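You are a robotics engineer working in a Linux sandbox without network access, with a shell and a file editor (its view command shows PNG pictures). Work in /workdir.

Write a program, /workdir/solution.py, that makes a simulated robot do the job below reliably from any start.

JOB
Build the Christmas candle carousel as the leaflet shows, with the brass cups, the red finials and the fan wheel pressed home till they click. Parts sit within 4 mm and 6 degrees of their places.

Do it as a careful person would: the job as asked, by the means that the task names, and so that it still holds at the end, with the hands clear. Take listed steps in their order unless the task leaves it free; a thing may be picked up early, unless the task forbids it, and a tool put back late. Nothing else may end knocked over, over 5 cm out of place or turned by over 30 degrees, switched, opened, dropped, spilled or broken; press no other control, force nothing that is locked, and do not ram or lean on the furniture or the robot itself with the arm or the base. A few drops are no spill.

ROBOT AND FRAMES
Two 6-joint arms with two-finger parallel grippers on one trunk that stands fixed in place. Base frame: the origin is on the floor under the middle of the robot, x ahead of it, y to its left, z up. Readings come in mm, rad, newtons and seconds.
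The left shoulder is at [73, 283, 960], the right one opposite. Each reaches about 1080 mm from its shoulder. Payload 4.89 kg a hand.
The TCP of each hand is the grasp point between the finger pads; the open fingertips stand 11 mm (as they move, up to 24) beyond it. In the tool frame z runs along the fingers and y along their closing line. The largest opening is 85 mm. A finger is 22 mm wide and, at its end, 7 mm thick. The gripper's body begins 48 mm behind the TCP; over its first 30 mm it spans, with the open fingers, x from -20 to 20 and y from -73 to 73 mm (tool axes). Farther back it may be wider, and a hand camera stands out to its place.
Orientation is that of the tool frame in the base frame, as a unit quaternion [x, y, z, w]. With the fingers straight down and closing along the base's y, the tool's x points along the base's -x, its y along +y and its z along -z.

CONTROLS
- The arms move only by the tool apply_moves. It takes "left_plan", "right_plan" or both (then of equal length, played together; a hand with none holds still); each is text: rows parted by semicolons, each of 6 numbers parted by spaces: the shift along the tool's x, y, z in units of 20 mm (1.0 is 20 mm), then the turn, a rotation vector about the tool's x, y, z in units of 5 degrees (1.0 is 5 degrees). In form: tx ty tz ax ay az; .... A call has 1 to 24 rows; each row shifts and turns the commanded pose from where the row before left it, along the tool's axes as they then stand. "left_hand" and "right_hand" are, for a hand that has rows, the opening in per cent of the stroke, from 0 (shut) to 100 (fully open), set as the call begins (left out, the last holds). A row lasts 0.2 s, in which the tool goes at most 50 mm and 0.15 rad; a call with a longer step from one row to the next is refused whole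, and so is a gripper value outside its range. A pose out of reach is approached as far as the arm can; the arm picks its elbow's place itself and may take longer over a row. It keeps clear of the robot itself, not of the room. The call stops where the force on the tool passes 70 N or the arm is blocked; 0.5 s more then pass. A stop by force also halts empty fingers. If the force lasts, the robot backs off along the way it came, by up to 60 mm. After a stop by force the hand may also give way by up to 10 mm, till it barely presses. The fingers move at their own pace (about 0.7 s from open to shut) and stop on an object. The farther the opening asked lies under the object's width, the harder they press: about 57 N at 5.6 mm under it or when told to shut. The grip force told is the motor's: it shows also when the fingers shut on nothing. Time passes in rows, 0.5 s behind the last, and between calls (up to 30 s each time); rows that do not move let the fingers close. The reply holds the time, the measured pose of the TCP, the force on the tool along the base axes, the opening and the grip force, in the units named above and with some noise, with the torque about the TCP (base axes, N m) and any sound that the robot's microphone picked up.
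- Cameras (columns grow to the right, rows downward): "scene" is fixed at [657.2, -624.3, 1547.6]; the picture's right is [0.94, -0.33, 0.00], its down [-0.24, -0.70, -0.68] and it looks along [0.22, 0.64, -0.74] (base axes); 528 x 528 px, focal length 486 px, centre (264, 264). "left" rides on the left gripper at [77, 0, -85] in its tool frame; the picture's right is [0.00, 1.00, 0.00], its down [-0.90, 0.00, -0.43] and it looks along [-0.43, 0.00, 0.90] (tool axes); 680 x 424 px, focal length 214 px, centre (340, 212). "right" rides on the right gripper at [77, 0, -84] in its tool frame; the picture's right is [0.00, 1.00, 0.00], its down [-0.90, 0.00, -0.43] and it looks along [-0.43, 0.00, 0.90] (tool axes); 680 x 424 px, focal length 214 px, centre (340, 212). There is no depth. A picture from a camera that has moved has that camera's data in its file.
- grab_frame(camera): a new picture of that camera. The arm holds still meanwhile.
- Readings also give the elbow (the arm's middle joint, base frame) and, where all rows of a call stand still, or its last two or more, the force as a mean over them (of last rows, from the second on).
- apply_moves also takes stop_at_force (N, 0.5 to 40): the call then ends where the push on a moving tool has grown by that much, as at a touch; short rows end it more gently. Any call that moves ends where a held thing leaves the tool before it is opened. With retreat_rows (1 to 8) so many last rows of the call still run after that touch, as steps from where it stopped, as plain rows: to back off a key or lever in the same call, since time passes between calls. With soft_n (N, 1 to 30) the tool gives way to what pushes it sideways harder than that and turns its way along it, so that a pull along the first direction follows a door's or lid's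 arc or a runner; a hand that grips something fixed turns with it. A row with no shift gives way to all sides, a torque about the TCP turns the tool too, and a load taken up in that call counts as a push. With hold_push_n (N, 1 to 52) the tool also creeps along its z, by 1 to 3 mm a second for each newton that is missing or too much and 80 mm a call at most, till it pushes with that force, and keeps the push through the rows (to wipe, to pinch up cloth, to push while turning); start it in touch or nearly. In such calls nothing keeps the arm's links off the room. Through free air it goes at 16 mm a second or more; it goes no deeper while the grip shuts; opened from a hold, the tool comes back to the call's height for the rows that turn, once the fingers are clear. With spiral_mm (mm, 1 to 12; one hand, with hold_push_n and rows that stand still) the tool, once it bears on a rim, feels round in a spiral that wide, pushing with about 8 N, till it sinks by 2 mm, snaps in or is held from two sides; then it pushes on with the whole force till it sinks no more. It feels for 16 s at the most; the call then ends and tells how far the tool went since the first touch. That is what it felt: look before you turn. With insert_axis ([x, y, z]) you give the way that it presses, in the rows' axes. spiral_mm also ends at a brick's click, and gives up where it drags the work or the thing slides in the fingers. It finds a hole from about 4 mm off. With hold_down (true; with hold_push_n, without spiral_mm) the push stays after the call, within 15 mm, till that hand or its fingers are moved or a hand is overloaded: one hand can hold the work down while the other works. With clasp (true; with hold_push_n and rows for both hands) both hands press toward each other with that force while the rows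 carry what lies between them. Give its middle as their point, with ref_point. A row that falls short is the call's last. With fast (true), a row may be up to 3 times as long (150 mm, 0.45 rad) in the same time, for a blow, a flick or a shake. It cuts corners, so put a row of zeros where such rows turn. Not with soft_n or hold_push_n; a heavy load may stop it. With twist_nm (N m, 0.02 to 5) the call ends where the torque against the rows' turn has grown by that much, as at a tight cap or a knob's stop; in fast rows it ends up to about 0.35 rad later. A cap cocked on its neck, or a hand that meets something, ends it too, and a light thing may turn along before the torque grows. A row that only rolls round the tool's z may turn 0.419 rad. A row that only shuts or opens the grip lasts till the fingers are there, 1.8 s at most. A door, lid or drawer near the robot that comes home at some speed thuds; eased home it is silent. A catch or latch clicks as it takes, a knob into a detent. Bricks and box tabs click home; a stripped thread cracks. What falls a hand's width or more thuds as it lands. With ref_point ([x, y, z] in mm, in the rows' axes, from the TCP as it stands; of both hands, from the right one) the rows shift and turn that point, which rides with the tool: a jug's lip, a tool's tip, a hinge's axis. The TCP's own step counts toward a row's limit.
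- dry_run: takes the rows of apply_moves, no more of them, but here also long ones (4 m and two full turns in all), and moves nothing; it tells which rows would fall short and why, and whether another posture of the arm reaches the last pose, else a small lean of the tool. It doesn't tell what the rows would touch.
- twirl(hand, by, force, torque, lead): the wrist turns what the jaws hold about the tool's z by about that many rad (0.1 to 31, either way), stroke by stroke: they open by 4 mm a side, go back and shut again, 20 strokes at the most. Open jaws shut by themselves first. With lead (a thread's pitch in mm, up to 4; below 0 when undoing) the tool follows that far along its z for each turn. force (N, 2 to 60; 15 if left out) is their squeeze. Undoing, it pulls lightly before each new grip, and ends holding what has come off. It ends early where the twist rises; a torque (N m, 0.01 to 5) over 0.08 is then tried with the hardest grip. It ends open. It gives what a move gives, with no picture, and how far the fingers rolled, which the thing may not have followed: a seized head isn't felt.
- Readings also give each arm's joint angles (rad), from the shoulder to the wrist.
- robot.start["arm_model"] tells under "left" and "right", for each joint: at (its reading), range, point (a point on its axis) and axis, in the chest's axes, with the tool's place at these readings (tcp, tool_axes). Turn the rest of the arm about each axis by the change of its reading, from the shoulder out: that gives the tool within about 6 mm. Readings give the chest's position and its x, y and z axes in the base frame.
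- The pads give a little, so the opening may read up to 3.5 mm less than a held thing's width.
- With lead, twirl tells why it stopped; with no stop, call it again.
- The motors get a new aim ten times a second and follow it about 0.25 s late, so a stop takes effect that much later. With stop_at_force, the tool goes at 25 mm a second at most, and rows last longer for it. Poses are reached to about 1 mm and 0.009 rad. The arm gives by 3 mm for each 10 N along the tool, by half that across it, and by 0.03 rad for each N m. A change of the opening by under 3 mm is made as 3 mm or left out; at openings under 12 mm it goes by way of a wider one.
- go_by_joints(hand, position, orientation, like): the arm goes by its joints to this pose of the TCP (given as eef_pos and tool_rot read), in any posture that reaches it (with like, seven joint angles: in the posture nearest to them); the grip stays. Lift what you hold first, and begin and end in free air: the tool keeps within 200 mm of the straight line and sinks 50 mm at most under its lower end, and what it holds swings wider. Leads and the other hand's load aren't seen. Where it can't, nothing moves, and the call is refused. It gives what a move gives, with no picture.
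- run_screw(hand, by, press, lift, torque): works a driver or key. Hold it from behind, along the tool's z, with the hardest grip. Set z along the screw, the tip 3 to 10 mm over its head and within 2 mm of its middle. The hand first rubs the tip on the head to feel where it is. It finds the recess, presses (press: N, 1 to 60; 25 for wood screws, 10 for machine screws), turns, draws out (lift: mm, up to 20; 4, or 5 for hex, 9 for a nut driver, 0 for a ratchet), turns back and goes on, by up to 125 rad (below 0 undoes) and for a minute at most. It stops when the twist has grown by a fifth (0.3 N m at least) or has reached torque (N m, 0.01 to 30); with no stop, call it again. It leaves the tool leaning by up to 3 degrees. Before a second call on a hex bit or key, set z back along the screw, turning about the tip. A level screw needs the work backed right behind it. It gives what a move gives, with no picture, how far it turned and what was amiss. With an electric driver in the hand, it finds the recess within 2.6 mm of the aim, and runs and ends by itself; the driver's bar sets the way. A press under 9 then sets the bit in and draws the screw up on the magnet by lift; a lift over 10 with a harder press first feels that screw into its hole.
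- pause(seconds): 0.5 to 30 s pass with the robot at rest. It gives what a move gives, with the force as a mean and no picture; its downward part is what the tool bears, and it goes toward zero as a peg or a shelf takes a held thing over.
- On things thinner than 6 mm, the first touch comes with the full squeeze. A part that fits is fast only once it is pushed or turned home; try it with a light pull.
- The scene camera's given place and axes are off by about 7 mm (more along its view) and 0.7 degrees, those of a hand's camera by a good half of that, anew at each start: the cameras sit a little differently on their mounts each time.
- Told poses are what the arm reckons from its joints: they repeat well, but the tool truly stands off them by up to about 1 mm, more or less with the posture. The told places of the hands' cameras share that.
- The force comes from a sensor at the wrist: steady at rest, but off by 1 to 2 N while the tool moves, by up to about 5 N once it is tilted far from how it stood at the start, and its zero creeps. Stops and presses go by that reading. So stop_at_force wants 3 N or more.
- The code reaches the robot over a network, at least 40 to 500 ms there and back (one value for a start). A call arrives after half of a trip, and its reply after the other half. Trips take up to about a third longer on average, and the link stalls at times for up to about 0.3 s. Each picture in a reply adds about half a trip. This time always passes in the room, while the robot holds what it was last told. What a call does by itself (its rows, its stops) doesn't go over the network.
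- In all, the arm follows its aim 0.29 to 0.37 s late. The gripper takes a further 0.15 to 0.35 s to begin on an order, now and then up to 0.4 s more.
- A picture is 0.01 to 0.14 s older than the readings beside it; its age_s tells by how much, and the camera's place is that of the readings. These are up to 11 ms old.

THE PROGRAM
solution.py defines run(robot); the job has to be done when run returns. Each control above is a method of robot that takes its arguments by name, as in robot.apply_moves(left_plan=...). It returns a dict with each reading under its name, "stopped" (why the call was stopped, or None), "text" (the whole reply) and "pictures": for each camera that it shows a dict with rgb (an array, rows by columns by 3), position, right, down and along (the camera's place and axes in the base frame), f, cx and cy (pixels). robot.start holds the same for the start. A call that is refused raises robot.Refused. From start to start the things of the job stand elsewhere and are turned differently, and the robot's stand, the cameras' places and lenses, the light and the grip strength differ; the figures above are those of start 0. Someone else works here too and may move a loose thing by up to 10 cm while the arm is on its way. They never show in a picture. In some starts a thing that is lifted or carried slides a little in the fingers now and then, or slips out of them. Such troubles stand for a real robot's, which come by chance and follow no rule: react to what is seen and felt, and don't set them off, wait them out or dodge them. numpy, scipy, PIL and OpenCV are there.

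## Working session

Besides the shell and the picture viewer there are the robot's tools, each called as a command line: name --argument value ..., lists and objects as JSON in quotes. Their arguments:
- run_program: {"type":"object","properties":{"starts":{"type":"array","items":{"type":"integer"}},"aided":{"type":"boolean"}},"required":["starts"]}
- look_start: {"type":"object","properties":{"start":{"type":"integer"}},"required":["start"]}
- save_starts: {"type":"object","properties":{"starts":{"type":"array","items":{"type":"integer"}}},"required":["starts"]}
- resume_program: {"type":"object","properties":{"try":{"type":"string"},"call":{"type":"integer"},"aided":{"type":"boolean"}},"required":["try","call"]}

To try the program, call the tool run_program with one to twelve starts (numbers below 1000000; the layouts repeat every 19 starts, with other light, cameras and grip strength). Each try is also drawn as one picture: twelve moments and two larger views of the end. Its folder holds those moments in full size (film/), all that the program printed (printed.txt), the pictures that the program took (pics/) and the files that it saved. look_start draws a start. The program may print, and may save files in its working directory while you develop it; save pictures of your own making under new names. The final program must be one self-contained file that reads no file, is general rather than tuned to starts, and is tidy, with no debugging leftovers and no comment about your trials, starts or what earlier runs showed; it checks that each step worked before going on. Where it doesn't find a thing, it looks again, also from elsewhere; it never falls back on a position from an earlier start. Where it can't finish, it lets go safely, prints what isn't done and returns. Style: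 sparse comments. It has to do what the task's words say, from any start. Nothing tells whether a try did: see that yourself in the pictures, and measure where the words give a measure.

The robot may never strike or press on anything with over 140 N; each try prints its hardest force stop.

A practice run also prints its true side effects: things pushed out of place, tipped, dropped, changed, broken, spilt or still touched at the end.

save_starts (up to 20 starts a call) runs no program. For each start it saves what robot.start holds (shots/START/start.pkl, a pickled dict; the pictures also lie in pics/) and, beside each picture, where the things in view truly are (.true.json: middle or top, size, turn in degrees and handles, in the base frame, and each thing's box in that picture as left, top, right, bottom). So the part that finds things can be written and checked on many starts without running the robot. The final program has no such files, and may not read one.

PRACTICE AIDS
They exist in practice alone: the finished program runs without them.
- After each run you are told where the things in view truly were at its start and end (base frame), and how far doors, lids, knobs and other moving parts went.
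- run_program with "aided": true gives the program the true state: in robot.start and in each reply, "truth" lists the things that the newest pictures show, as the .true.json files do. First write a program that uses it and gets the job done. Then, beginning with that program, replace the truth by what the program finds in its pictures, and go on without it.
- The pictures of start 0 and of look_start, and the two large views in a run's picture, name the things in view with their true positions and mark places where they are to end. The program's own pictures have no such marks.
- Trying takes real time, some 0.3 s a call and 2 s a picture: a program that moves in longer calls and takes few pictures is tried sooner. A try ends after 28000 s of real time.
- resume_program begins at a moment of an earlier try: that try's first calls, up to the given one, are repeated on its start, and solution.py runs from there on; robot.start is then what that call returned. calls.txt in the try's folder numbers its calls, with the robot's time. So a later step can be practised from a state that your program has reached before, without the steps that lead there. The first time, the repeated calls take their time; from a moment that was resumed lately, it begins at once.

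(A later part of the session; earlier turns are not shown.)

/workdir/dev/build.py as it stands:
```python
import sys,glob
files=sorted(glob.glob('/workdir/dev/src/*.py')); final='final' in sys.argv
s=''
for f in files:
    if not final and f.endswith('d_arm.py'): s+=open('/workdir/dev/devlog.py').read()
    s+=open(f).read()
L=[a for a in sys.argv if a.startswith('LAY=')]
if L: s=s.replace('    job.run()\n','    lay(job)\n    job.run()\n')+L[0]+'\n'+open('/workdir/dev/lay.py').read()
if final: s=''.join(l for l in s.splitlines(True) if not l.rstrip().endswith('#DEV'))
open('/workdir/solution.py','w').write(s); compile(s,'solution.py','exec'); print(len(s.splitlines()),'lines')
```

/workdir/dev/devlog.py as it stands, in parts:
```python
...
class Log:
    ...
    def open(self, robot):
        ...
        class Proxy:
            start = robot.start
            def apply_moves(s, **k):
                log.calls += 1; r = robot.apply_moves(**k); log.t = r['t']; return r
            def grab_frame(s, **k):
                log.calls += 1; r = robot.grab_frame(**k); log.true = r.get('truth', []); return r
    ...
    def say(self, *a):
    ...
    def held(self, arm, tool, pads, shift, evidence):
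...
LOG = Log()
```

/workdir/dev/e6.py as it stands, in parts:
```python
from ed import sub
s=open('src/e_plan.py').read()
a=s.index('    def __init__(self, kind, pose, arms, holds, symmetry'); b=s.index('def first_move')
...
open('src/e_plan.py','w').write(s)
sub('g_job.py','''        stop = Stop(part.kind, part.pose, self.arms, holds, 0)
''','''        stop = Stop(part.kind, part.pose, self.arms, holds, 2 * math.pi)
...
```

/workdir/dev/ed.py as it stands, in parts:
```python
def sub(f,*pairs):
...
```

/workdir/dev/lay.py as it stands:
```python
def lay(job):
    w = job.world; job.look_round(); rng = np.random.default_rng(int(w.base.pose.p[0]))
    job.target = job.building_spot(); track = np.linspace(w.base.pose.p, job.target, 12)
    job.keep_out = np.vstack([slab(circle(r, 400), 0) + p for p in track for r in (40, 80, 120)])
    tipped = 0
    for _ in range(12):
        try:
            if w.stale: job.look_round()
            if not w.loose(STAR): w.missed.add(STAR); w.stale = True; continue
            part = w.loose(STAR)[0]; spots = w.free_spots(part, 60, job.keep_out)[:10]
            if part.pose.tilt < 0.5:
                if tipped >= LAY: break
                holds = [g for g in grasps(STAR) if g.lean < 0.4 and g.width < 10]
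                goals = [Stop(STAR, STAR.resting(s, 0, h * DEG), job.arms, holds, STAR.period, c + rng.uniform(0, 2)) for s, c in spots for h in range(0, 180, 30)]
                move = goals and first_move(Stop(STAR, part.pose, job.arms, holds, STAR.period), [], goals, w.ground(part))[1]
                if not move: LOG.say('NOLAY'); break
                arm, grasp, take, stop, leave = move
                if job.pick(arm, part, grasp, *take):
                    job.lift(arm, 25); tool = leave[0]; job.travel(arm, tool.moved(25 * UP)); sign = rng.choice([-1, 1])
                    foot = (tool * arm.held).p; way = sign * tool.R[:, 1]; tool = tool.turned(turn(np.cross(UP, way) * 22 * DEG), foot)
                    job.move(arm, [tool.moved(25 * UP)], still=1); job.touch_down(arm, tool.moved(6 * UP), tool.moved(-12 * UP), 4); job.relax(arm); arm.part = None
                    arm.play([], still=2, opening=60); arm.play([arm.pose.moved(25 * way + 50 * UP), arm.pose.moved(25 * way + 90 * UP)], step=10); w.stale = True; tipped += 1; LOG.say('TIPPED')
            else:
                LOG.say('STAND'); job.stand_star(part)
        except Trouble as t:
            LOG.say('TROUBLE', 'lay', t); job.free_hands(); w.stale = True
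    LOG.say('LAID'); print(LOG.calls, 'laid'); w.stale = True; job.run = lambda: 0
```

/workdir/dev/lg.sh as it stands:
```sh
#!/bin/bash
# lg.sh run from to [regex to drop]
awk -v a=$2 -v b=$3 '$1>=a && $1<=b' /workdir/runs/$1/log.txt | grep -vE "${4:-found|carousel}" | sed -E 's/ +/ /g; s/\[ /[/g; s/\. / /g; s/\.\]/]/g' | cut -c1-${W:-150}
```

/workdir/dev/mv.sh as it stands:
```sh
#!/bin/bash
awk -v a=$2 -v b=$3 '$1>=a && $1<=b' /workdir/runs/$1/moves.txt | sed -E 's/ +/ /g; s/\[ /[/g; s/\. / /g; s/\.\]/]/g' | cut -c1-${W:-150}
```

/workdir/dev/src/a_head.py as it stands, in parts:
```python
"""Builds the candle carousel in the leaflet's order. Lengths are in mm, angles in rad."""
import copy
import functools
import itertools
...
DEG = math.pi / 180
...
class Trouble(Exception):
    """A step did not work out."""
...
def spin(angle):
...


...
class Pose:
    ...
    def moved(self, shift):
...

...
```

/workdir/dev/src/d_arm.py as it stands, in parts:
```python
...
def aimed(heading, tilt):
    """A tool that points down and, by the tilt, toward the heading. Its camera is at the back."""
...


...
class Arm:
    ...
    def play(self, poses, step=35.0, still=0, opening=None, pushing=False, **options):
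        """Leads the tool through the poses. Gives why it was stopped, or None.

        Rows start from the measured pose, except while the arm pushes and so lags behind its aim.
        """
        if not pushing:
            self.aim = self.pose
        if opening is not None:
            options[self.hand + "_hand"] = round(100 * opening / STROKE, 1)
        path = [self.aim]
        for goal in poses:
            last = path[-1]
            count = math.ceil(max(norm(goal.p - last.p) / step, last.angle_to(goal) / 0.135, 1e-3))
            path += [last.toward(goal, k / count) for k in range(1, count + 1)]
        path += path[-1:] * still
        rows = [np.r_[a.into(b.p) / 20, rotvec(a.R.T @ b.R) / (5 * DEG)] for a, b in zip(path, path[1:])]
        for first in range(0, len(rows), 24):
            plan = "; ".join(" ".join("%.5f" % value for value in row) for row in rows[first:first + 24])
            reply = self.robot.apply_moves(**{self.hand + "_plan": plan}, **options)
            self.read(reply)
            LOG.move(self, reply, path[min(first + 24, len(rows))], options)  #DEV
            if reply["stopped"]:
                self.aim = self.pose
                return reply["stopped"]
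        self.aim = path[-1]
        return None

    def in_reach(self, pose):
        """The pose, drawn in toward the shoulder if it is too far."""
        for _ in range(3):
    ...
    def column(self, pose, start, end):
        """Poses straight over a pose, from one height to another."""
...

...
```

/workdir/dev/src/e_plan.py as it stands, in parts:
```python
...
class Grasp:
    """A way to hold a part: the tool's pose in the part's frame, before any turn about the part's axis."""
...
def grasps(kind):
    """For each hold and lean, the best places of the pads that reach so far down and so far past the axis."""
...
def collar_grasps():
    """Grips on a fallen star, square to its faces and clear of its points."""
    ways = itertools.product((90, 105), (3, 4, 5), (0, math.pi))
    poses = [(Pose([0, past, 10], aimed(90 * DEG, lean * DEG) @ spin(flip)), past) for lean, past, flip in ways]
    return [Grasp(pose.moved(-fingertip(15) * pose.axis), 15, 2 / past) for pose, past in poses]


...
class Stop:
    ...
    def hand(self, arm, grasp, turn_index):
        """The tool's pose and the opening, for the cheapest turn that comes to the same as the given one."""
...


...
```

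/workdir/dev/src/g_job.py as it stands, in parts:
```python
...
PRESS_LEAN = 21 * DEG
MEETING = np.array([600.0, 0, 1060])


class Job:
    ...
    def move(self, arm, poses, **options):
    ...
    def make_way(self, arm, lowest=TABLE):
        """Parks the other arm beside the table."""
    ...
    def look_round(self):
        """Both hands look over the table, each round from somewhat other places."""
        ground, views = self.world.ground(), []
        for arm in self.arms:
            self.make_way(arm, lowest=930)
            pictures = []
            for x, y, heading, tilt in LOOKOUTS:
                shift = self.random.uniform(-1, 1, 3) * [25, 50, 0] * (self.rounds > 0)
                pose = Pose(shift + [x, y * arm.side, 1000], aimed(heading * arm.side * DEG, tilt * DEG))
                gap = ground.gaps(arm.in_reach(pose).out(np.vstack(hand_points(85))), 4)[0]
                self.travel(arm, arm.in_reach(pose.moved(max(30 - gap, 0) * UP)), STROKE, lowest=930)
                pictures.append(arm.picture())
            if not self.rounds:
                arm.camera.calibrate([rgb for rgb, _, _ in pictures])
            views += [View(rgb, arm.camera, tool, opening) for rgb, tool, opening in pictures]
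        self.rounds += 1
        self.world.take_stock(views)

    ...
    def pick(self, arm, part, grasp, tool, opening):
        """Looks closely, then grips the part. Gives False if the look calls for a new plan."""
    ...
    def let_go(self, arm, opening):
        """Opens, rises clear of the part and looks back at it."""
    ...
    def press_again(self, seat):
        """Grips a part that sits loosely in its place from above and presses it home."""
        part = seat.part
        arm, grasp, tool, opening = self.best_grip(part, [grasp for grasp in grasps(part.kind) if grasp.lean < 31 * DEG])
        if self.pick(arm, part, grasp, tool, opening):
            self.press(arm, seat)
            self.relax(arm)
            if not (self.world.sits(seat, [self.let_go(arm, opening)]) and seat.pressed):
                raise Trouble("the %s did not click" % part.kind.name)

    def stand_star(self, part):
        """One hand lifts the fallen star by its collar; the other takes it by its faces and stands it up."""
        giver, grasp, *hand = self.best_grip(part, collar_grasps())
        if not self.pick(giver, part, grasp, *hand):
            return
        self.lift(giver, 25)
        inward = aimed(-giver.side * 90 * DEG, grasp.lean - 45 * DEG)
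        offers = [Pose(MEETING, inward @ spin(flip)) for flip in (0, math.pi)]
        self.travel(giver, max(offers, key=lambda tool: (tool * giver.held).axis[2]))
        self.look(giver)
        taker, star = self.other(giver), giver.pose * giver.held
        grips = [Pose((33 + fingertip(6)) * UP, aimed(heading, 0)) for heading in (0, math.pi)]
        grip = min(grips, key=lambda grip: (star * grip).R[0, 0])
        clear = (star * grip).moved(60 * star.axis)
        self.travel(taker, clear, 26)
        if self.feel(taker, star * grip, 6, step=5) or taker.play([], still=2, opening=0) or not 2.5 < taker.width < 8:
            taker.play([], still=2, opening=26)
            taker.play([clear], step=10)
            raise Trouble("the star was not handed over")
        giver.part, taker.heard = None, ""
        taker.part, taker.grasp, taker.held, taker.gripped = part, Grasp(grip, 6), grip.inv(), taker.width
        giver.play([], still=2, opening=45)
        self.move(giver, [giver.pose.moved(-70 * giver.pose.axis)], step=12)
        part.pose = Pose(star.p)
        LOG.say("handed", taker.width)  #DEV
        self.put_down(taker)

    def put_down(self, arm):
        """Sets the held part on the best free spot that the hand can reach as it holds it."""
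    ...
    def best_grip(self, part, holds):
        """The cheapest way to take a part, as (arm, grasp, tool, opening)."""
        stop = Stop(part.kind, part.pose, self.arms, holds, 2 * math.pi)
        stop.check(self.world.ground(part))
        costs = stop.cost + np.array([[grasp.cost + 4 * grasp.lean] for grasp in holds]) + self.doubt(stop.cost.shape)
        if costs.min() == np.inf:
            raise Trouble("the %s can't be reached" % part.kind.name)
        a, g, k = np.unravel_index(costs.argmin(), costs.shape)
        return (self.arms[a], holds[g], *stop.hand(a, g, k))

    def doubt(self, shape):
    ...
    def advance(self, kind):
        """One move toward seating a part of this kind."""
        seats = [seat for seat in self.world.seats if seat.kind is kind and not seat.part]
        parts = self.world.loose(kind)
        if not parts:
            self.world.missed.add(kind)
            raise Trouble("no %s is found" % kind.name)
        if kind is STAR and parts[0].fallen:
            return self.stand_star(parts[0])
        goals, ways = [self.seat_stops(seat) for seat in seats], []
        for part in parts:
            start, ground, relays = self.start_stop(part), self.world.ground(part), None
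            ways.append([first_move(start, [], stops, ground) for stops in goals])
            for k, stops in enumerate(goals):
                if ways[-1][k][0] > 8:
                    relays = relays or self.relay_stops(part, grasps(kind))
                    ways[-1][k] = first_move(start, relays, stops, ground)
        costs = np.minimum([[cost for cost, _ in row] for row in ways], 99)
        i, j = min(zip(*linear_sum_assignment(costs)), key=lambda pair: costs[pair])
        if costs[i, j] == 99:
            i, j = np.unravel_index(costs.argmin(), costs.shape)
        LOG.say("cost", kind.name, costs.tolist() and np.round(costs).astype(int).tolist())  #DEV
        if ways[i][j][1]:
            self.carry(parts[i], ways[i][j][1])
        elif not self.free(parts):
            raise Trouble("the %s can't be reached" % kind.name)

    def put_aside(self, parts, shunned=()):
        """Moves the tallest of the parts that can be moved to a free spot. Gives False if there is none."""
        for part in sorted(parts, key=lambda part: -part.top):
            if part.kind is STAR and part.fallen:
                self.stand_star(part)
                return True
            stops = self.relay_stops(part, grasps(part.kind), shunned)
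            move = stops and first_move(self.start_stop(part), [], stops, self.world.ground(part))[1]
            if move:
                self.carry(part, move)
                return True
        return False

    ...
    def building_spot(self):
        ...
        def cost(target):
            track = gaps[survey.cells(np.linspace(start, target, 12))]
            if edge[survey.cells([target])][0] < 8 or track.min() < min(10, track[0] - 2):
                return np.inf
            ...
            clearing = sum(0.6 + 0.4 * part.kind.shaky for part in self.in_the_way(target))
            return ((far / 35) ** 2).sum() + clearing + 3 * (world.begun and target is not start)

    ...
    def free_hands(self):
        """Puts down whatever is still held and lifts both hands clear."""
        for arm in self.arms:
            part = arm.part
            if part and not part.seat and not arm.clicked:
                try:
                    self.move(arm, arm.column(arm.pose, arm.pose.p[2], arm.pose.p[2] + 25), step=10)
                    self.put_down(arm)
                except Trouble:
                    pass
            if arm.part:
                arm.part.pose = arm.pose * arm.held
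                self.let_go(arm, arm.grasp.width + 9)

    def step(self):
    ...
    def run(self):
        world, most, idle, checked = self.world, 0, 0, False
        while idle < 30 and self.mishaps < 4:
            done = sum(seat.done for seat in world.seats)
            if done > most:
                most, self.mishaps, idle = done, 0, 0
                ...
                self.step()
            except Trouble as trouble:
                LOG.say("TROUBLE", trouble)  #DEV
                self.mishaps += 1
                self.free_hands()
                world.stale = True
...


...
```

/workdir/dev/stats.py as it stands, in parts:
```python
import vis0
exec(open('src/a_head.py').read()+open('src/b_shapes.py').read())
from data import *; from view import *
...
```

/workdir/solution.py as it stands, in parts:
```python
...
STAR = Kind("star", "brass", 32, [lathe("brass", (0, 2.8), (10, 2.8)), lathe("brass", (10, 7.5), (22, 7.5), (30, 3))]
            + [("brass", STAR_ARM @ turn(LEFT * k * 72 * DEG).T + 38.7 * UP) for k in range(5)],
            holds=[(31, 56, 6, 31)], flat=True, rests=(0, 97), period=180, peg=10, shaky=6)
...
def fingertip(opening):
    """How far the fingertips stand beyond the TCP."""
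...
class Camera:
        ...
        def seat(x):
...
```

run_program --starts '[53,54,55]' --aided true

```text
start 53: the program ran to its end; ended at 525 s after 253 calls; force stops 0; side effects: none; picture: runs/020_start53/film.png
truly, at the start (base frame, mm): carousel base middle [887.0, 63.0, 750.0], turned -86.0 degrees; turntable middle [967.0, -321.0, 831.0], turned 125.0 degrees; fir tree middle [744.0, 503.0, 772.0], turned 71.0 degrees; fir tree middle [872.0, 521.0, 772.0], turned -167.0 degrees; fir tree middle [782.0, 418.0, 783.0], turned -54.0 degrees; pillar middle [837.0, 479.0, 821.0], turned -89.0 degrees; pillar middle [838.0, 419.0, 821.0], turned -89.0 degrees; cross bar middle [744.0, 138.0, 747.0], turned -88.0 degrees; candle middle [809.0, -107.0, 778.0], turned -90.0 degrees; candle middle [809.0, -169.0, 778.0], turned -90.0 degrees; candle middle [809.0, -231.0, 778.0], turned -90.0 degrees; candle middle [809.0, -293.0, 778.0], turned -90.0 degrees; star middle [708.0, 6.0, 770.0], turned -33.0 degrees; finial middle [733.0, -46.0, 750.0], turned 164.0 degrees; finial middle [866.0, -97.0, 750.0], turned -172.0 degrees; candle cup middle [686.0, -124.0, 754.0], turned 167.0 degrees
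truly, at the end (base frame, mm): carousel base middle [887.0, 63.0, 750.0], turned -86.0 degrees; turntable middle [967.0, -321.0, 831.0], turned 125.0 degrees; fir tree middle [744.0, 503.0, 772.0], turned 71.0 degrees; fir tree middle [872.0, 521.0, 772.0], turned -167.0 degrees; fir tree middle [782.0, 418.0, 783.0], turned -54.0 degrees; pillar middle [837.0, 479.0, 821.0], turned -89.0 degrees; pillar middle [838.0, 419.0, 821.0], turned -89.0 degrees; cross bar middle [744.0, 138.0, 747.0], turned -88.0 degrees; candle middle [809.0, -107.0, 778.0], turned -90.0 degrees; candle middle [809.0, -169.0, 778.0], turned -90.0 degrees; candle middle [809.0, -231.0, 778.0], turned -90.0 degrees; candle middle [809.0, -293.0, 778.0], turned -90.0 degrees; star middle [800.0, 268.0, 770.0], turned 0.0 degrees; finial middle [733.0, -46.0, 750.0], turned 164.0 degrees; finial middle [866.0, -97.0, 750.0], turned -172.0 degrees; candle cup middle [686.0, -124.0, 754.0], turned 167.0 degrees
253 laid
356 MB

start 54: the program ran to its end; ended at 793 s after 373 calls; force stops 0; side effects: none; picture: runs/020_start54/film.png
truly, at the start (base frame, mm): carousel base middle [948.0, 134.0, 750.0], turned 103.0 degrees; turntable middle [968.0, -65.0, 837.0], turned -83.0 degrees; fir tree middle [677.0, 475.0, 772.0], turned -61.0 degrees; fir tree middle [672.0, 540.0, 772.0], turned -163.0 degrees; fir tree middle [676.0, 43.0, 772.0], turned 49.0 degrees; pillar middle [793.0, 475.0, 821.0], turned -90.0 degrees; pillar middle [793.0, 415.0, 821.0], turned -90.0 degrees; cross bar middle [786.0, 132.0, 747.0], turned -89.0 degrees; candle middle [815.0, -36.0, 778.0], turned -90.0 degrees; candle middle [815.0, -98.0, 778.0], turned -90.0 degrees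; candle middle [815.0, -160.0, 778.0], turned -90.0 degrees; candle middle [815.0, -222.0, 778.0], turned -90.0 degrees; star middle [689.0, 406.0, 770.0], turned 31.0 degrees; finial middle [846.0, 613.0, 750.0], turned -110.0 degrees; finial middle [944.0, -164.0, 750.0], turned -124.0 degrees; candle cup middle [699.0, -169.0, 754.0], turned 98.0 degrees
truly, at the end (base frame, mm): carousel base middle [948.0, 134.0, 750.0], turned 103.0 degrees; turntable middle [968.0, -65.0, 837.0], turned -83.0 degrees; fir tree middle [677.0, 475.0, 772.0], turned -61.0 degrees; fir tree middle [672.0, 540.0, 772.0], turned -163.0 degrees; fir tree middle [676.0, 43.0, 772.0], turned 49.0 degrees; pillar middle [793.0, 475.0, 821.0], turned -90.0 degrees; pillar middle [793.0, 415.0, 821.0], turned -90.0 degrees; cross bar middle [786.0, 132.0, 747.0], turned -89.0 degrees; candle middle [815.0, -36.0, 778.0], turned -90.0 degrees; candle middle [815.0, -98.0, 778.0], turned -90.0 degrees; candle middle [815.0, -160.0, 778.0], turned -90.0 degrees; candle middle [815.0, -222.0, 778.0], turned -90.0 degrees; star middle [709.0, -299.0, 770.0], turned 0.0 degrees; finial middle [846.0, 613.0, 750.0], turned -110.0 degrees; finial middle [944.0, -164.0, 750.0], turned -124.0 degrees; candle cup middle [699.0, -169.0, 754.0], turned 98.0 degrees
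274 TROUBLE lay no good grip on the star
314 TROUBLE lay no good grip on the star
373 laid
399 MB

start 55: the program ran to its end; ended at 943 s after 421 calls; force stops 0; side effects: none; picture: runs/020_start55/film.png
truly, at the start (base frame, mm): carousel base middle [935.0, -16.0, 750.0], turned 43.0 degrees; turntable middle [963.0, -262.0, 837.0], turned -80.0 degrees; fir tree middle [676.0, 192.0, 772.0], turned -21.0 degrees; fir tree middle [839.0, 399.0, 772.0], turned -126.0 degrees; fir tree middle [688.0, 336.0, 772.0], turned 47.0 degrees; pillar middle [793.0, 325.0, 821.0], turned -90.0 degrees; pillar middle [793.0, 265.0, 821.0], turned -90.0 degrees; cross bar middle [750.0, -8.0, 747.0], turned -89.0 degrees; candle middle [813.0, -207.0, 778.0], turned -85.0 degrees; candle middle [819.0, -269.0, 778.0], turned -85.0 degrees; candle middle [824.0, -331.0, 778.0], turned -85.0 degrees; candle middle [830.0, -392.0, 778.0], turned -85.0 degrees; star middle [867.0, 258.0, 770.0], turned -155.0 degrees; finial middle [707.0, 116.0, 750.0], turned 89.0 degrees; finial middle [685.0, -54.0, 750.0], turned -101.0 degrees; candle cup middle [723.0, -216.0, 752.0], turned -98.0 degrees
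truly, at the end (base frame, mm): carousel base middle [935.0, -16.0, 750.0], turned 43.0 degrees; turntable middle [963.0, -262.0, 837.0], turned -80.0 degrees; fir tree middle [676.0, 192.0, 772.0], turned -21.0 degrees; fir tree middle [839.0, 399.0, 772.0], turned -126.0 degrees; fir tree middle [688.0, 336.0, 772.0], turned 47.0 degrees; pillar middle [793.0, 325.0, 821.0], turned -90.0 degrees; pillar middle [793.0, 265.0, 821.0], turned -90.0 degrees; cross bar middle [750.0, -8.0, 747.0], turned -89.0 degrees; candle middle [813.0, -207.0, 778.0], turned -85.0 degrees; candle middle [819.0, -269.0, 778.0], turned -85.0 degrees; candle middle [824.0, -331.0, 778.0], turned -85.0 degrees; candle middle [830.0, -392.0, 778.0], turned -85.0 degrees; star middle [865.0, 331.0, 747.0], turned 1.0 degrees; finial middle [707.0, 116.0, 750.0], turned 89.0 degrees; finial middle [685.0, -54.0, 750.0], turned -101.0 degrees; candle cup middle [723.0, -216.0, 752.0], turned -98.0 degrees
163 TROUBLE lay the star slipped out
230 TROUBLE lay the star slipped out
261 TROUBLE lay the star can't be reached
325 TROUBLE lay the star can't be reached
357 TROUBLE lay the star can't be reached
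389 TROUBLE lay the star can't be reached
421 TROUBLE lay the star can't be reached
421 laid
420 MB
```

```bash
cd /workdir/dev; for s in 53 54 55; do echo == $s; grep -E "STAND|TIPPED|handed|TROUBLE|down|picked|heard|slid|held|refit" /workdir/runs/020_start$s/log.txt | sed -E 's/ +/ /g; s/\[ /[/g; s/\. / /g; s/\.\]/]/g' | awk '/STAND/{p=1} /TIPPED/{p=0} p' | cut -c1-130 | head -48; done
```

```text
== 53
80 51 STAND
82 52 refit star 0.55 0.73 [781.7 -439.5 746.2] 98 moved [0.3 0.5 -0.4] | true [780 -440 747] y-68 t97
84 52 refit star 0.62 0.76 [781.6 -439.5 745.9] 98 moved [0 -0.1 -1.2] | true [780 -440 747] y-68 t97
86 52 picked star right lean 90 w 14.8 err [-0.7 0 0.6]
90 52 held star 0.000 [0 0 1] 0 at [599 28.7 1057.9] | true [599 29 1057] y-1 t44
96 52 handed 6.0
100 52 held star 0.010 [-1 0 2.5] 0 at [804.6 260.3 793.5] | true [805 260 792] y0 t1
102 52 down star [0 0 1.2]
105 52 refit star 0.79 0.77 [807 261.7 769.6] 0 moved [1.2 0.2 -0.2] | true [806 262 770] y0 t0
108 53 refit star 0.79 0.81 [806.8 261.6 769.4] 0 moved [-0.2 -0.2 -0.5] | true [806 262 770] y0 t0
110 53 refit star 0.84 0.89 [807 261.7 769.1] 0 moved [0.2 0 -0.7] | true [806 262 770] y0 t0
112 53 picked star left lean 0 w 6.0 err [0.2 0 -0.1]
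150 73 STAND
155 73 refit star 0.6 0.71 [801 271.4 746.1] 96 moved [0.1 -0.3 -0.3] | true [801 272 747] y61 t97
157 73 refit star 0.63 0.79 [801.6 271.1 745 ] 97 moved [0.5 -0.2 -1.1] | true [801 272 747] y61 t97
159 73 picked star left lean 90 w 14.8 err [-0.2 0 -0.7]
164 73 held star 0.040 [-0.5 0 2.5] 0 at [600.8 -27.6 1058.9] | true [601 -29 1060] y-178 t44
170 73 handed 6.0
174 74 held star 0.008 [-0.5 0 1 ] -2 at [709.4 -370.8 794.7] | true [709 -371 795] y-180 t0
178 74 down star [0 0 -0.5]
181 74 refit star 0.8 0.82 [711.1 -370.6 769.6] 0 moved [0.9 -0 -0.3] | true [710 -370 770] y-180 t1
184 74 refit star 0.81 0.85 [710.9 -370.5 769.3] 0 moved [-0.1 0.1 -0.5] | true [710 -370 770] y-180 t0
186 74 refit star 0.84 0.86 [711.2 -370.6 768.8] 0 moved [0.3 -0.1 -1 ] | true [710 -370 770] y-180 t0
188 74 picked star right lean 0 w 6.0 err [0.1 0 0.6]
227 97 STAND
229 97 refit star 0.53 0.7 [762.4 -475.7 746 ] 98 moved [-0.3 -0.4 -0.4] | true [762 -475 747] y-148 t97
231 98 refit star 0.59 0.77 [762.4 -475.9 745.9] 98 moved [-0.1 -0.2 -1 ] | true [762 -475 747] y-148 t97
233 98 picked star right lean 90 w 15.2 err [0.4 0 -0.5]
238 98 slid star 0.079 [-3 0 -1.5] 2 at [601 27.6 1061.6] | true [601 30 1064] y0 t44
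244 98 handed 6.0
248 98 held star 0.008 [-0.5 0 1 ] 0 at [798.6 267.1 794.1] | true [798 267 795] y0 t1
250 98 down star [0 0 -0.5]
253 98 refit star 0.8 0.81 [802 267.8 769.4] 0 moved [1.6 0.1 -0.5] | true [800 268 770] y0 t0
== 54
82 52 STAND
87 52 refit star 0.5 0.7 [768.7 661.1 746.4] 97 moved [-1.5 -0.1 0 ] | true [769 660 747] y29 t97
89 52 refit star 0.52 0.66 [768.2 661.7 745.2] 97 moved [-0.3 0.6 -1.1] | true [769 660 747] y29 t97
91 52 picked star left lean 90 w 14.7 err [0.3 0 0.7]
95 52 held star 0.027 [0 0 2.5] 0 at [601 -28.2 1060.6] | true [600 -29 1062] y-2 t44
101 52 handed 6.0
105 53 held star 0.000 [0 0 1] 0 at [714.2 -299.1 794.9] | true [713 -299 796] y0 t1
107 53 down star [0 0 -1]
110 53 refit star 0.86 0.86 [712.4 -298.8 769.2] 0 moved [-0.6 0.1 -0.7] | true [712 -299 770] y0 t0
113 53 refit star 0.84 0.82 [712.7 -298.8 768.9] 0 moved [0.3 0 -0.9] | true [712 -299 770] y0 t0
115 53 refit star 0.86 0.87 [713.1 -298.8 768.3] 0 moved [0.3 0.1 -1.5] | true [712 -299 770] y0 t0
117 53 picked star right lean 0 w 6.0 err [-0.3 -0 -0.3]
191 92 STAND
194 92 refit star 0.46 0.64 [729.1 -354.1 746.8] 97 moved [-1.2 -0.5 0.6] | true [729 -353 747] y0 t97
196 92 refit star 0.52 0.72 [728.8 -354.4 746.3] 98 moved [-0.4 -0.4 -0.1] | true [729 -353 747] y0 t97
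198 92 picked star right lean 90 w 14.7 err [0.5 -0 -0.4]
203 93 held star 0.010 [-1 0 0] 2 at [598.8 27.7 1059.9] | true [599 29 1061] y177 t44
209 93 handed 6.0
213 93 held star 0.009 [-0.5 0 1 ] -2 at [702.7 272.3 793.3] | true [702 272 794] y180 t0
215 93 down star [0 0 -0.7]
218 93 refit star 0.83 0.82 [705.3 274 769.4] 0 moved [0.8 0.1 -0.4] | true [704 273 770] y-180 t0
221 93 refit star 0.8 0.81 [705.7 274 768.9] 0 moved [0.4 0 -1 ] | true [704 273 770] y-180 t0
223 93 refit star 0.85 0.87 [705.8 274.1 768.7] 0 moved [0.1 0.1 -1.2] | true [704 273 770] y-180 t0
225 94 picked star left lean 0 w 6.0 err [-0.1 0 -0.1]
265 113 STAND
269 113 refit star 0.64 0.74 [754 710.7 745.5] 98 moved [-0.3 1 -0.7] | true [754 709 747] y175 t97
271 113 refit star 0.67 0.75 [753.8 711.2 744.9] 98 moved [0.1 0.5 -2 ] | true [754 709 747] y175 t97
274 113 TROUBLE lay no good grip on the star
305 133 STAND
309 133 refit star 0.65 0.69 [753.7 710.8 745.5] 99 moved [-0.2 1.1 -1 ] | true [753 709 747] y175 t97
311 133 refit star 0.67 0.76 [753.5 711 745.2] 99 moved [-0.1 0.2 -2.2] | true [753 709 747] y175 t97
314 133 TROUBLE lay no good grip on the star
345 153 STAND
349 153 refit star 0.56 0.65 [753.9 710.6 745.7] 99 moved [-0.2 0.3 -1 ] | true [754 709 747] y175 t97
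351 153 refit star 0.61 0.77 [753.8 710.8 745.5] 99 moved [0 0.2 -2 ] | true [754 709 747] y175 t97
353 153 picked star left lean 90 w 14.7 err [-0.2 -0 0.5]
358 153 held star 0.018 [0.5 0 1.5] 0 at [602.4 -28.8 1059.3] | true [602 -30 1058] y-1 t43
364 154 handed 6.0
368 154 held star 0.006 [0 0 1.5] 0 at [708.2 -296.7 793.6] | true [708 -297 793] y0 t0
370 154 down star [0 0 0.8]
373 154 refit star 0.82 0.83 [710.3 -299 769.2] 0 moved [0.3 0 -0.7] | true [709 -299 770] y0 t0
== 55
80 52 STAND
84 52 refit star 0.46 0.66 [843.6 496.5 745.8] 97 moved [0.3 -0.1 -0.9] | true [842 497 747] y-118 t97
86 52 refit star 0.53 0.77 [843.5 496.5 745.4] 98 moved [-0.1 0.1 -0.8] | true [842 497 747] y-118 t97
88 52 picked star left lean 90 w 15.3 err [-0.1 -0 -0.1]
92 53 held star 0.016 [-0.5 0 0.5] 2 at [599.6 -28 1060.7] | true [599 -28 1060] y180 t44
98 53 handed 6.0
102 53 held star 0.011 [0 0 1.5] -2 at [750.1 -146.5 794.7] | true [750 -146 794] y-180 t1
104 53 down star [0 0 0.7]
107 53 refit star 0.8 0.8 [749.6 -148.5 769.3] 0 moved [0.7 0.3 -0.6] | true [749 -148 770] y-180 t1
110 53 refit star 0.81 0.82 [749.3 -148.5 768.9] 0 moved [-0.3 -0.1 -0.9] | true [749 -148 770] y-180 t1
112 53 refit star 0.84 0.88 [749.7 -148.7 768.6] 0 moved [0.4 -0.2 -1.3] | true [749 -148 770] y-180 t1
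114 53 picked star right lean 0 w 6.0 err [0 -0 -0.8]
154 74 STAND
157 74 refit star 0.5 0.65 [792 -546.8 746.8] 99 moved [-0.9 -0.4 0.5] | true [792 -546 747] y180 t97
159 74 refit star 0.57 0.72 [792 -546.9 746.6] 99 moved [-0.1 -0.1 -0.6] | true [792 -546 747] y180 t97
161 74 picked star right lean 90 w 14.7 err [-0.5 0 -0.1]
163 74 heard thud
163 74 TROUBLE lay the star slipped out
195 100 STAND
197 100 refit star 0.53 0.69 [784.8 -482.8 746.2] 97 moved [-0.1 0.3 0 ] | true [784 -483 747] y-51 t97
199 100 refit star 0.55 0.7 [784.8 -482.6 745.8] 98 moved [0 0.3 -0.2] | true [784 -483 747] y-51 t97
201 100 picked star right lean 90 w 14.7 err [-0.4 0 -0.1]
205 100 held star 0.017 [-0.5 0 1.5] 2 at [600.7 28.8 1058.1] | true [601 29 1057] y0 t45
211 100 handed 6.0
215 101 held star 0.005 [-0.5 0 2 ] 0 at [881 176.7 793.9] | true [880 177 793] y0 t0
217 101 down star [0 0 0.9]
220 101 refit star 0.8 0.8 [881.5 178.3 769.4] 0 moved [0.1 -0.1 -0.5] | true [881 178 770] y0 t0
223 101 refit star 0.81 0.84 [881.7 178.3 769.1] 0 moved [0.2 -0 -0.8] | true [881 178 770] y0 t0
225 101 refit star 0.82 0.82 [881.8 178.3 768.7] 0 moved [0.2 -0 -1.2] | true [881 178 770] y0 t0
227 101 picked star left lean 0 w 6.0 err [-0 0 -0.4]
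230 101 heard thud
230 101 TROUBLE lay the star slipped out
261 121 STAND
261 121 TROUBLE lay the star can't be reached
325 162 STAND
325 162 TROUBLE lay the star can't be reached
357 184 STAND
357 184 TROUBLE lay the star can't be reached
389 202 STAND
389 202 TROUBLE lay the star can't be reached
421 218 STAND
421 218 TROUBLE lay the star can't be reached
```

```bash
cd /workdir/dev; ./mv.sh 020_start54 272 274; ./mv.sh 020_start54 312 314; ./mv.sh 020_start54 352 353; ./lg.sh 020_start55 261 261 'carousel' | grep -E "star|pillar|tree"; python3 show.py 2>&1 | tail -3; cat show.py | head -30
```

```text
272 575.6 l [754.2 694.4 770.3] e [-0.2 0.1 0.5] 0.3 F [-0.5 -0.2 -0.5] w 33.3 {'stop_at_force': 6}
273 577.2 l [754.2 694.5 770.4] e [0 0.1 0.1] 0.0 F [-0.4 -0.6 0.1] w 25.2 {'left_hand': 0.0}
274 578.8 l [754.1 694.6 769.4] e [-0.1 0.1 -1 ] 0.0 F [-0.3 -0.5 -0.2] w 33.6 {'left_hand': 38.8}
312 660.7 l [754.4 694.7 770.6] e [0.3 0.4 0.2] 0.1 F [-0.2 -0.8 0.1] w 32.7 {'stop_at_force': 6}
313 662.3 l [754.4 694.8 770.6] e [0 0.1 0 ] 0.1 F [-0.3 -0.3 0.3] w 25.2 {'left_hand': 0.0}
314 663.9 l [754.4 694.8 770.6] e [0 0 0] 0.0 F [-0.8 -0.7 0.1] w 33.6 {'left_hand': 38.8}
352 746.0 l [754.1 694.3 771 ] e [-0.4 0 0.2] 0.4 F [-0.6 -0.4 -0.1] w 32.7 {'stop_at_force': 6}
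353 747.8 l [754.1 694.2 771.3] e [0 -0.1 0.3] 0.0 F [-0.3 -0.6 0.2] w 14.7 {'left_hand': 0.0}
261 121 found pillar 0.85 [793.7 264.8 821.5] 0 | true [793 265 821] y-90 t0
261 121 found tree 0.85 [839.7 398.6 772.5] 0 | true [839 399 772] y-126 t0
261 121 found tree 0.84 [688.7 335.5 772.5] 0 | true [688 336 772] y47 t0
261 121 found tree 0.83 [676.7 191.3 772.5] 0 | true [676 192 772] y-21 t0
261 121 found pillar 0.77 [793.4 324.8 821.5] 0 | true [793 325 821] y-90 t0
261 121 found star 0.49 [865.8 330.4 746.6] 97 | true [865 331 747] y1 t97
261 121 TROUBLE lay the star can't be reached
    w,z=int(sys.argv[1]),float(sys.argv[2]); ims=[]
            ~~~~~~~~^^^
IndexError: list index out of range
from lk import *
# show.py w z run:call,call ...   zoomed on the held part (or the tool), with the believed parts
w,z=int(sys.argv[1]),float(sys.argv[2]); ims=[]
for a in sys.argv[3:]:
    run,calls=a.split(':'); L=looks(run)
    for r in L:
        if str(r['call']) in calls.split(','):
            v=view_of(r,L); T=[]
            allp=sum((placed(KINDS[n].pieces,Pose(p,R)) for n,p,R,s in r['parts']),[])
            c=v.tool.out(25*UP)
            if r['held']:
                k=KINDS[r['held'][0]]; p=v.tool*Pose(*r['held'][1:]); T=[(k.pieces,p)]; v.blind[:]=0
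            im=zoom(v,c,w,z,T+[(allp,Pose([0,0,0]))]) if w<400 else draw(v,[(allp,Pose([0,0,0]))])
            ims.append(lab(im,run[9:]+':'+str(r['call'])))
sheet(ims,max(1,int(1450/ims[0].shape[1])),'a.png')
```

```bash
cd /workdir/dev; python3 - <<'E'
from ed import sub
sub('e_plan.py','''    ways = itertools.product((90, 105), (3, 4, 5), (0, math.pi))
    poses = [(Pose([0, past, 10], aimed(90 * DEG, lean * DEG) @ spin(flip)), past) for lean, past, flip in ways]
    return [Grasp(pose.moved(-fingertip(15) * pose.axis), 15, 2 / past) for pose, past in poses]
''','''    found = []
    for lean, past, flip in itertools.product((90, 105), (3, 4, 5), (0, math.pi)):
        R = aimed(90 * DEG, lean * DEG) @ spin(flip)
        found.append(Grasp(Pose([0, past, 8.5] - fingertip(15) * R[:, 2], R), 15, 2 / past))
    return found
''')
sub('d_arm.py','''            reply = self.robot.apply_moves(**{self.hand + "_plan": plan}, **options)
''','''            try:
                reply = self.robot.apply_moves(**{self.hand + "_plan": plan}, **options)
            except self.robot.Refused as refusal:
                raise Trouble("a move was refused") from refusal
''')
sub('devlog.py','            start = robot.start\n','            start = robot.start; Refused = robot.Refused\n')
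sub('g_job.py',
'''        """The cheapest way to take a part, as (arm, grasp, tool, opening)."""''','''        """The cheapest way to take a part, as (arm, grasp, (tool, opening)), or None."""''',
'''            raise Trouble("the %s can't be reached" % part.kind.name)
        a, g, k = np.unravel_index(costs.argmin(), costs.shape)
        return (self.arms[a], holds[g], *stop.hand(a, g, k))
''','''            return None
        a, g, k = np.unravel_index(costs.argmin(), costs.shape)
        return self.arms[a], holds[g], stop.hand(a, g, k)
''',
'''        arm, grasp, tool, opening = self.best_grip(part, [grasp for grasp in grasps(part.kind) if grasp.lean < 31 * DEG])
        if self.pick(arm, part, grasp, tool, opening):
''','''        grip = self.best_grip(part, [grasp for grasp in grasps(part.kind) if grasp.lean < 31 * DEG])
        if not grip:
            raise Trouble("the %s can't be reached to press it" % part.kind.name)
        arm, grasp, take = grip
        if self.pick(arm, part, grasp, *take):
''',
'''    def stand_star(self, part):
        """One hand lifts the fallen star by its collar; the other takes it by its faces and stands it up."""
        giver, grasp, *hand = self.best_grip(part, collar_grasps())
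        if not self.pick(giver, part, grasp, *hand):
''','''    def stand_star(self, part, giver, grasp, take):
        """One hand lifts the fallen star by its collar; the other takes it by its faces and stands it up."""
        if not self.pick(giver, part, grasp, *take):
''',
'''        if kind is STAR and parts[0].fallen:
            return self.stand_star(parts[0])
''','''        if kind is STAR and parts[0].fallen and self.put_aside(parts):
            return
''',
'''            if part.kind is STAR and part.fallen:
                self.stand_star(part)
                return True
''','''            grip = part.kind is STAR and part.fallen and self.best_grip(part, collar_grasps())
            if grip:
                self.stand_star(part, *grip)
                return True
''',
'''.sum() + clearing + 3 * (world.begun''','''.sum() + clearing * max(self.mishaps - 1, 1) + 3 * (world.begun''',
'''        """Puts down whatever is still held and lifts both hands clear."""
        for arm in self.arms:
            part = arm.part
            if part and not part.seat and not arm.clicked:
                try:
                    self.move(arm, arm.column(arm.pose, arm.pose.p[2], arm.pose.p[2] + 25), step=10)
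                    self.put_down(arm)
                except Trouble:
                    pass
            if arm.part:
                arm.part.pose = arm.pose * arm.held
                self.let_go(arm, arm.grasp.width + 9)
''','''        """Puts down whatever is still held."""
        for arm in self.arms:
            if arm.part and not arm.part.seat and not arm.clicked:
                with contextlib.suppress(*SETBACKS):
                    self.move(arm, arm.column(arm.pose, arm.pose.p[2], arm.pose.p[2] + 25), step=10)
                    self.put_down(arm)
            if arm.part:
                arm.part.pose = arm.pose * arm.held
                with contextlib.suppress(*SETBACKS):
                    self.let_go(arm, arm.grasp.width + 9)
''',
'''        world, most, idle, checked = self.world, 0, 0, False
        while idle < 30 and self.mishaps < 4:
''','''        """Works till a last look round shows every seat filled, or till it gets no further."""
        world, most, idle, checked, why = self.world, 0, 0, False, ""
        while idle < 40 and self.mishaps < 8:
''',
'''            except Trouble as trouble:
                LOG.say("TROUBLE", trouble)  #DEV
                self.mishaps += 1
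''','''            except SETBACKS as setback:
                LOG.say("TROUBLE", setback if type(setback) is Trouble else traceback.format_exc())  #DEV
                self.mishaps, why = self.mishaps + 1, str(setback)
''',
'''            self.make_way(arm, lowest=930)
        missing = [seat.kind.name for seat in world.seats if not seat.done]
        print("Not done: " + ", ".join(missing) if missing else "The carousel is built.")
''','''            with contextlib.suppress(*SETBACKS):
                self.make_way(arm, lowest=930)
        missing = ", ".join(seat.kind.name for seat in world.seats if not seat.done)
        print("Not done: %s. Last setback: %s." % (missing, why or "no progress") if missing else "The carousel is built.")
''',
'MEETING = np.array([600.0, 0, 1060])\n','MEETING = np.array([600.0, 0, 1060])\nSETBACKS = (Trouble, ArithmeticError, LookupError, ValueError, cv2.error)\n')
sub('a_head.py','import copy\n','import contextlib\nimport copy\n')
sub('lay.py','LOG.say(\'STAND\'); job.stand_star(part)','LOG.say(\'STAND\')\n                if not job.put_aside([part]): LOG.say("NOSTAND"); break')
E
python3 build.py final; awk 'length>120{print FILENAME":"FNR": "length}' src/*.py | wc -l; awk 'length>120 && !/#DEV$/{print FILENAME":"FNR": "$0}' src/*.py; python3 -m pyflakes /workdir/solution.py 2>&1 | head
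```

```text
1853 lines
33
src/b_shapes.py:52:         self.holds, self.flat, self.rests, self.period, self.peg, self.shaky = holds, flat, rests, period * DEG, peg, shaky
src/b_shapes.py:100:     lathe("wood", (0, 4), (8, 4)), lathe("dark", (8, 7.7), (15, 7.7)), lathe("green", (15, 13.5), (25, 13.5), (30, 9.5)),
src/c_vision.py:149:         lens = np.array([[self.camera.f, 0, self.camera.centre[0]], [0, self.camera.f, self.camera.centre[1]], [0, 0, 1]])
src/c_vision.py:177:                 np.c_[hull[ring[k]] * short + hull[after[k]] * (1 - short), sides[k, ::-1] * [1, -1] / lengths[k, None]])
src/c_vision.py:257:     rows = [np.c_[view.tool.into(points), normals] for _, points, normals in view.outlines(kind.pieces, view.tool * held)]
src/c_vision.py:276:     crisp = 0.75 * np.tanh(contrast) @ weights / weights.sum() - 0.1 * np.tanh((x * x + z * z) / 80) - 0.002 * angle ** 2
src/c_vision.py:348:         labels, count = ndimage.label(cv2.morphologyEx(np.uint8(ndimage.binary_fill_holes(wood > 0.6)), cv2.MORPH_OPEN, disc(7)))
src/e_plan.py:16:         i, j = (np.clip(np.int32((points[..., k] - self.origin[k]) / self.CELL + 0.5), 0, self.shape[k] - 1) for k in (0, 1))
src/e_plan.py:87:             found.append(Grasp(Pose(tip, aimed(0, 90 * DEG) @ spin(flip * DEG)), kind.height, 6 + abs(aside) / 6 - past / 4))
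src/e_plan.py:105:     cost = 1.2 * (near < 1) + 0.4 * (close < 1) + 0.5 * ramp(-touching, -4, -1.5) + 1.2 * (beside < 4) + 0.4 * (wide < 8)
src/f_world.py:114:         hulls = [corners for part in self.parts if part is not own for _, corners in placed(part.kind.pieces, part.pose)]
src/f_world.py:132:             starts = [seat.part.pose] + [best_turn(TURNTABLE, seat.part.pose, views)] * (not any(s.part for s in self.seats[1:4]))
src/f_world.py:133:             fits = [fit(pieces, start, views, (0.7, 0.7, 0.2, 0.1, 0.1, 15), (9, 5, 3, 2), pivot=30 * UP) for start in starts]
src/f_world.py:171:         pose, score = fit(kind.pieces, place, views, (0.8, 0.8, 3, lean, lean, 10 * bool(kind.period)), (6, 4, 2, 2), pivot=0 * UP)
src/f_world.py:188:             body = np.vstack([corners.mean(0) + 0.5 * (corners - corners.mean(0)) for tone, corners in kind.pieces if tone == kind.tone])
src/f_world.py:211:             if score > (0.31 if part.kind in self.missed else 0.4) and spare > 0 and not any(map(part.overlaps, self.parts)):
src/f_world.py:221:         self.racks = [rack for rack in self.racks if all(apart(rack.mean(0), fan.middle) > 80 for fan in self.loose(FAN))]
src/f_world.py:222:         self.racks += [slab(circle(50, 16) + part.pose.p[:2], TABLE, RACK) for part in self.loose(TURNTABLE) if part.racked]
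src/f_world.py:224:         self.fixed = np.r_[racks, survey.leaflet(np.vstack([racks] + [part.pose.out(part.kind.skin) for part in self.parts]))]
src/f_world.py:228:         found = sorted(self.survey.find(BASE), key=lambda entry: -entry[0]) if self.base is None or not self.parts else []
src/f_world.py:248:         fits = [fit(self.carousel(), start, views, (15, 15, 0.3, 0.1, 0.1, 6), (14, 8, 4, 2), pivot=20 * UP) for start in starts]
src/f_world.py:263:         for points in [self.fixed, keep_out] + [part.pose.out(part.kind.skin) for part in self.parts if part is not without]:
src/f_world.py:272:         costs = (ramp(-room[tuple(cells.T)], -radius - 40, -radius - 14) + np.linalg.norm(points - part.middle, axis=1) / 600
src/g_job.py:145:             changed = norm(part.middle - planned.out(part.kind.middle)) > 4 or between(part.pose.axis, planned.axis) > 5 * DEG
src/g_job.py:455:             far = np.maximum([apart(target + [69, 48, 0], right) - 890, apart(target, left) - 800, 1.5 * (45 - track[-1])], 0)
src/g_job.py:457:             return ((far / 35) ** 2).sum() + clearing * max(self.mishaps - 1, 1) + 3 * (world.begun and target is not start)
src/g_job.py:459:         return min([start] + [np.array([x, y, TABLE]) for x in range(720, 900, 12) for y in range(-120, 200, 12)], key=cost)
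src/g_job.py:488:             cost = sum((hand_cost(things, p[:n] - 3 * UP, Rs[:n], 56) + arm_cost(things, Posture(arm, p[:n], Rs[:n]))).max()
src/g_job.py:563:         print("Not done: %s. Last setback: %s." % (missing, why or "no progress") if missing else "The carousel is built.")
python3.13: No module named pyflakes
```

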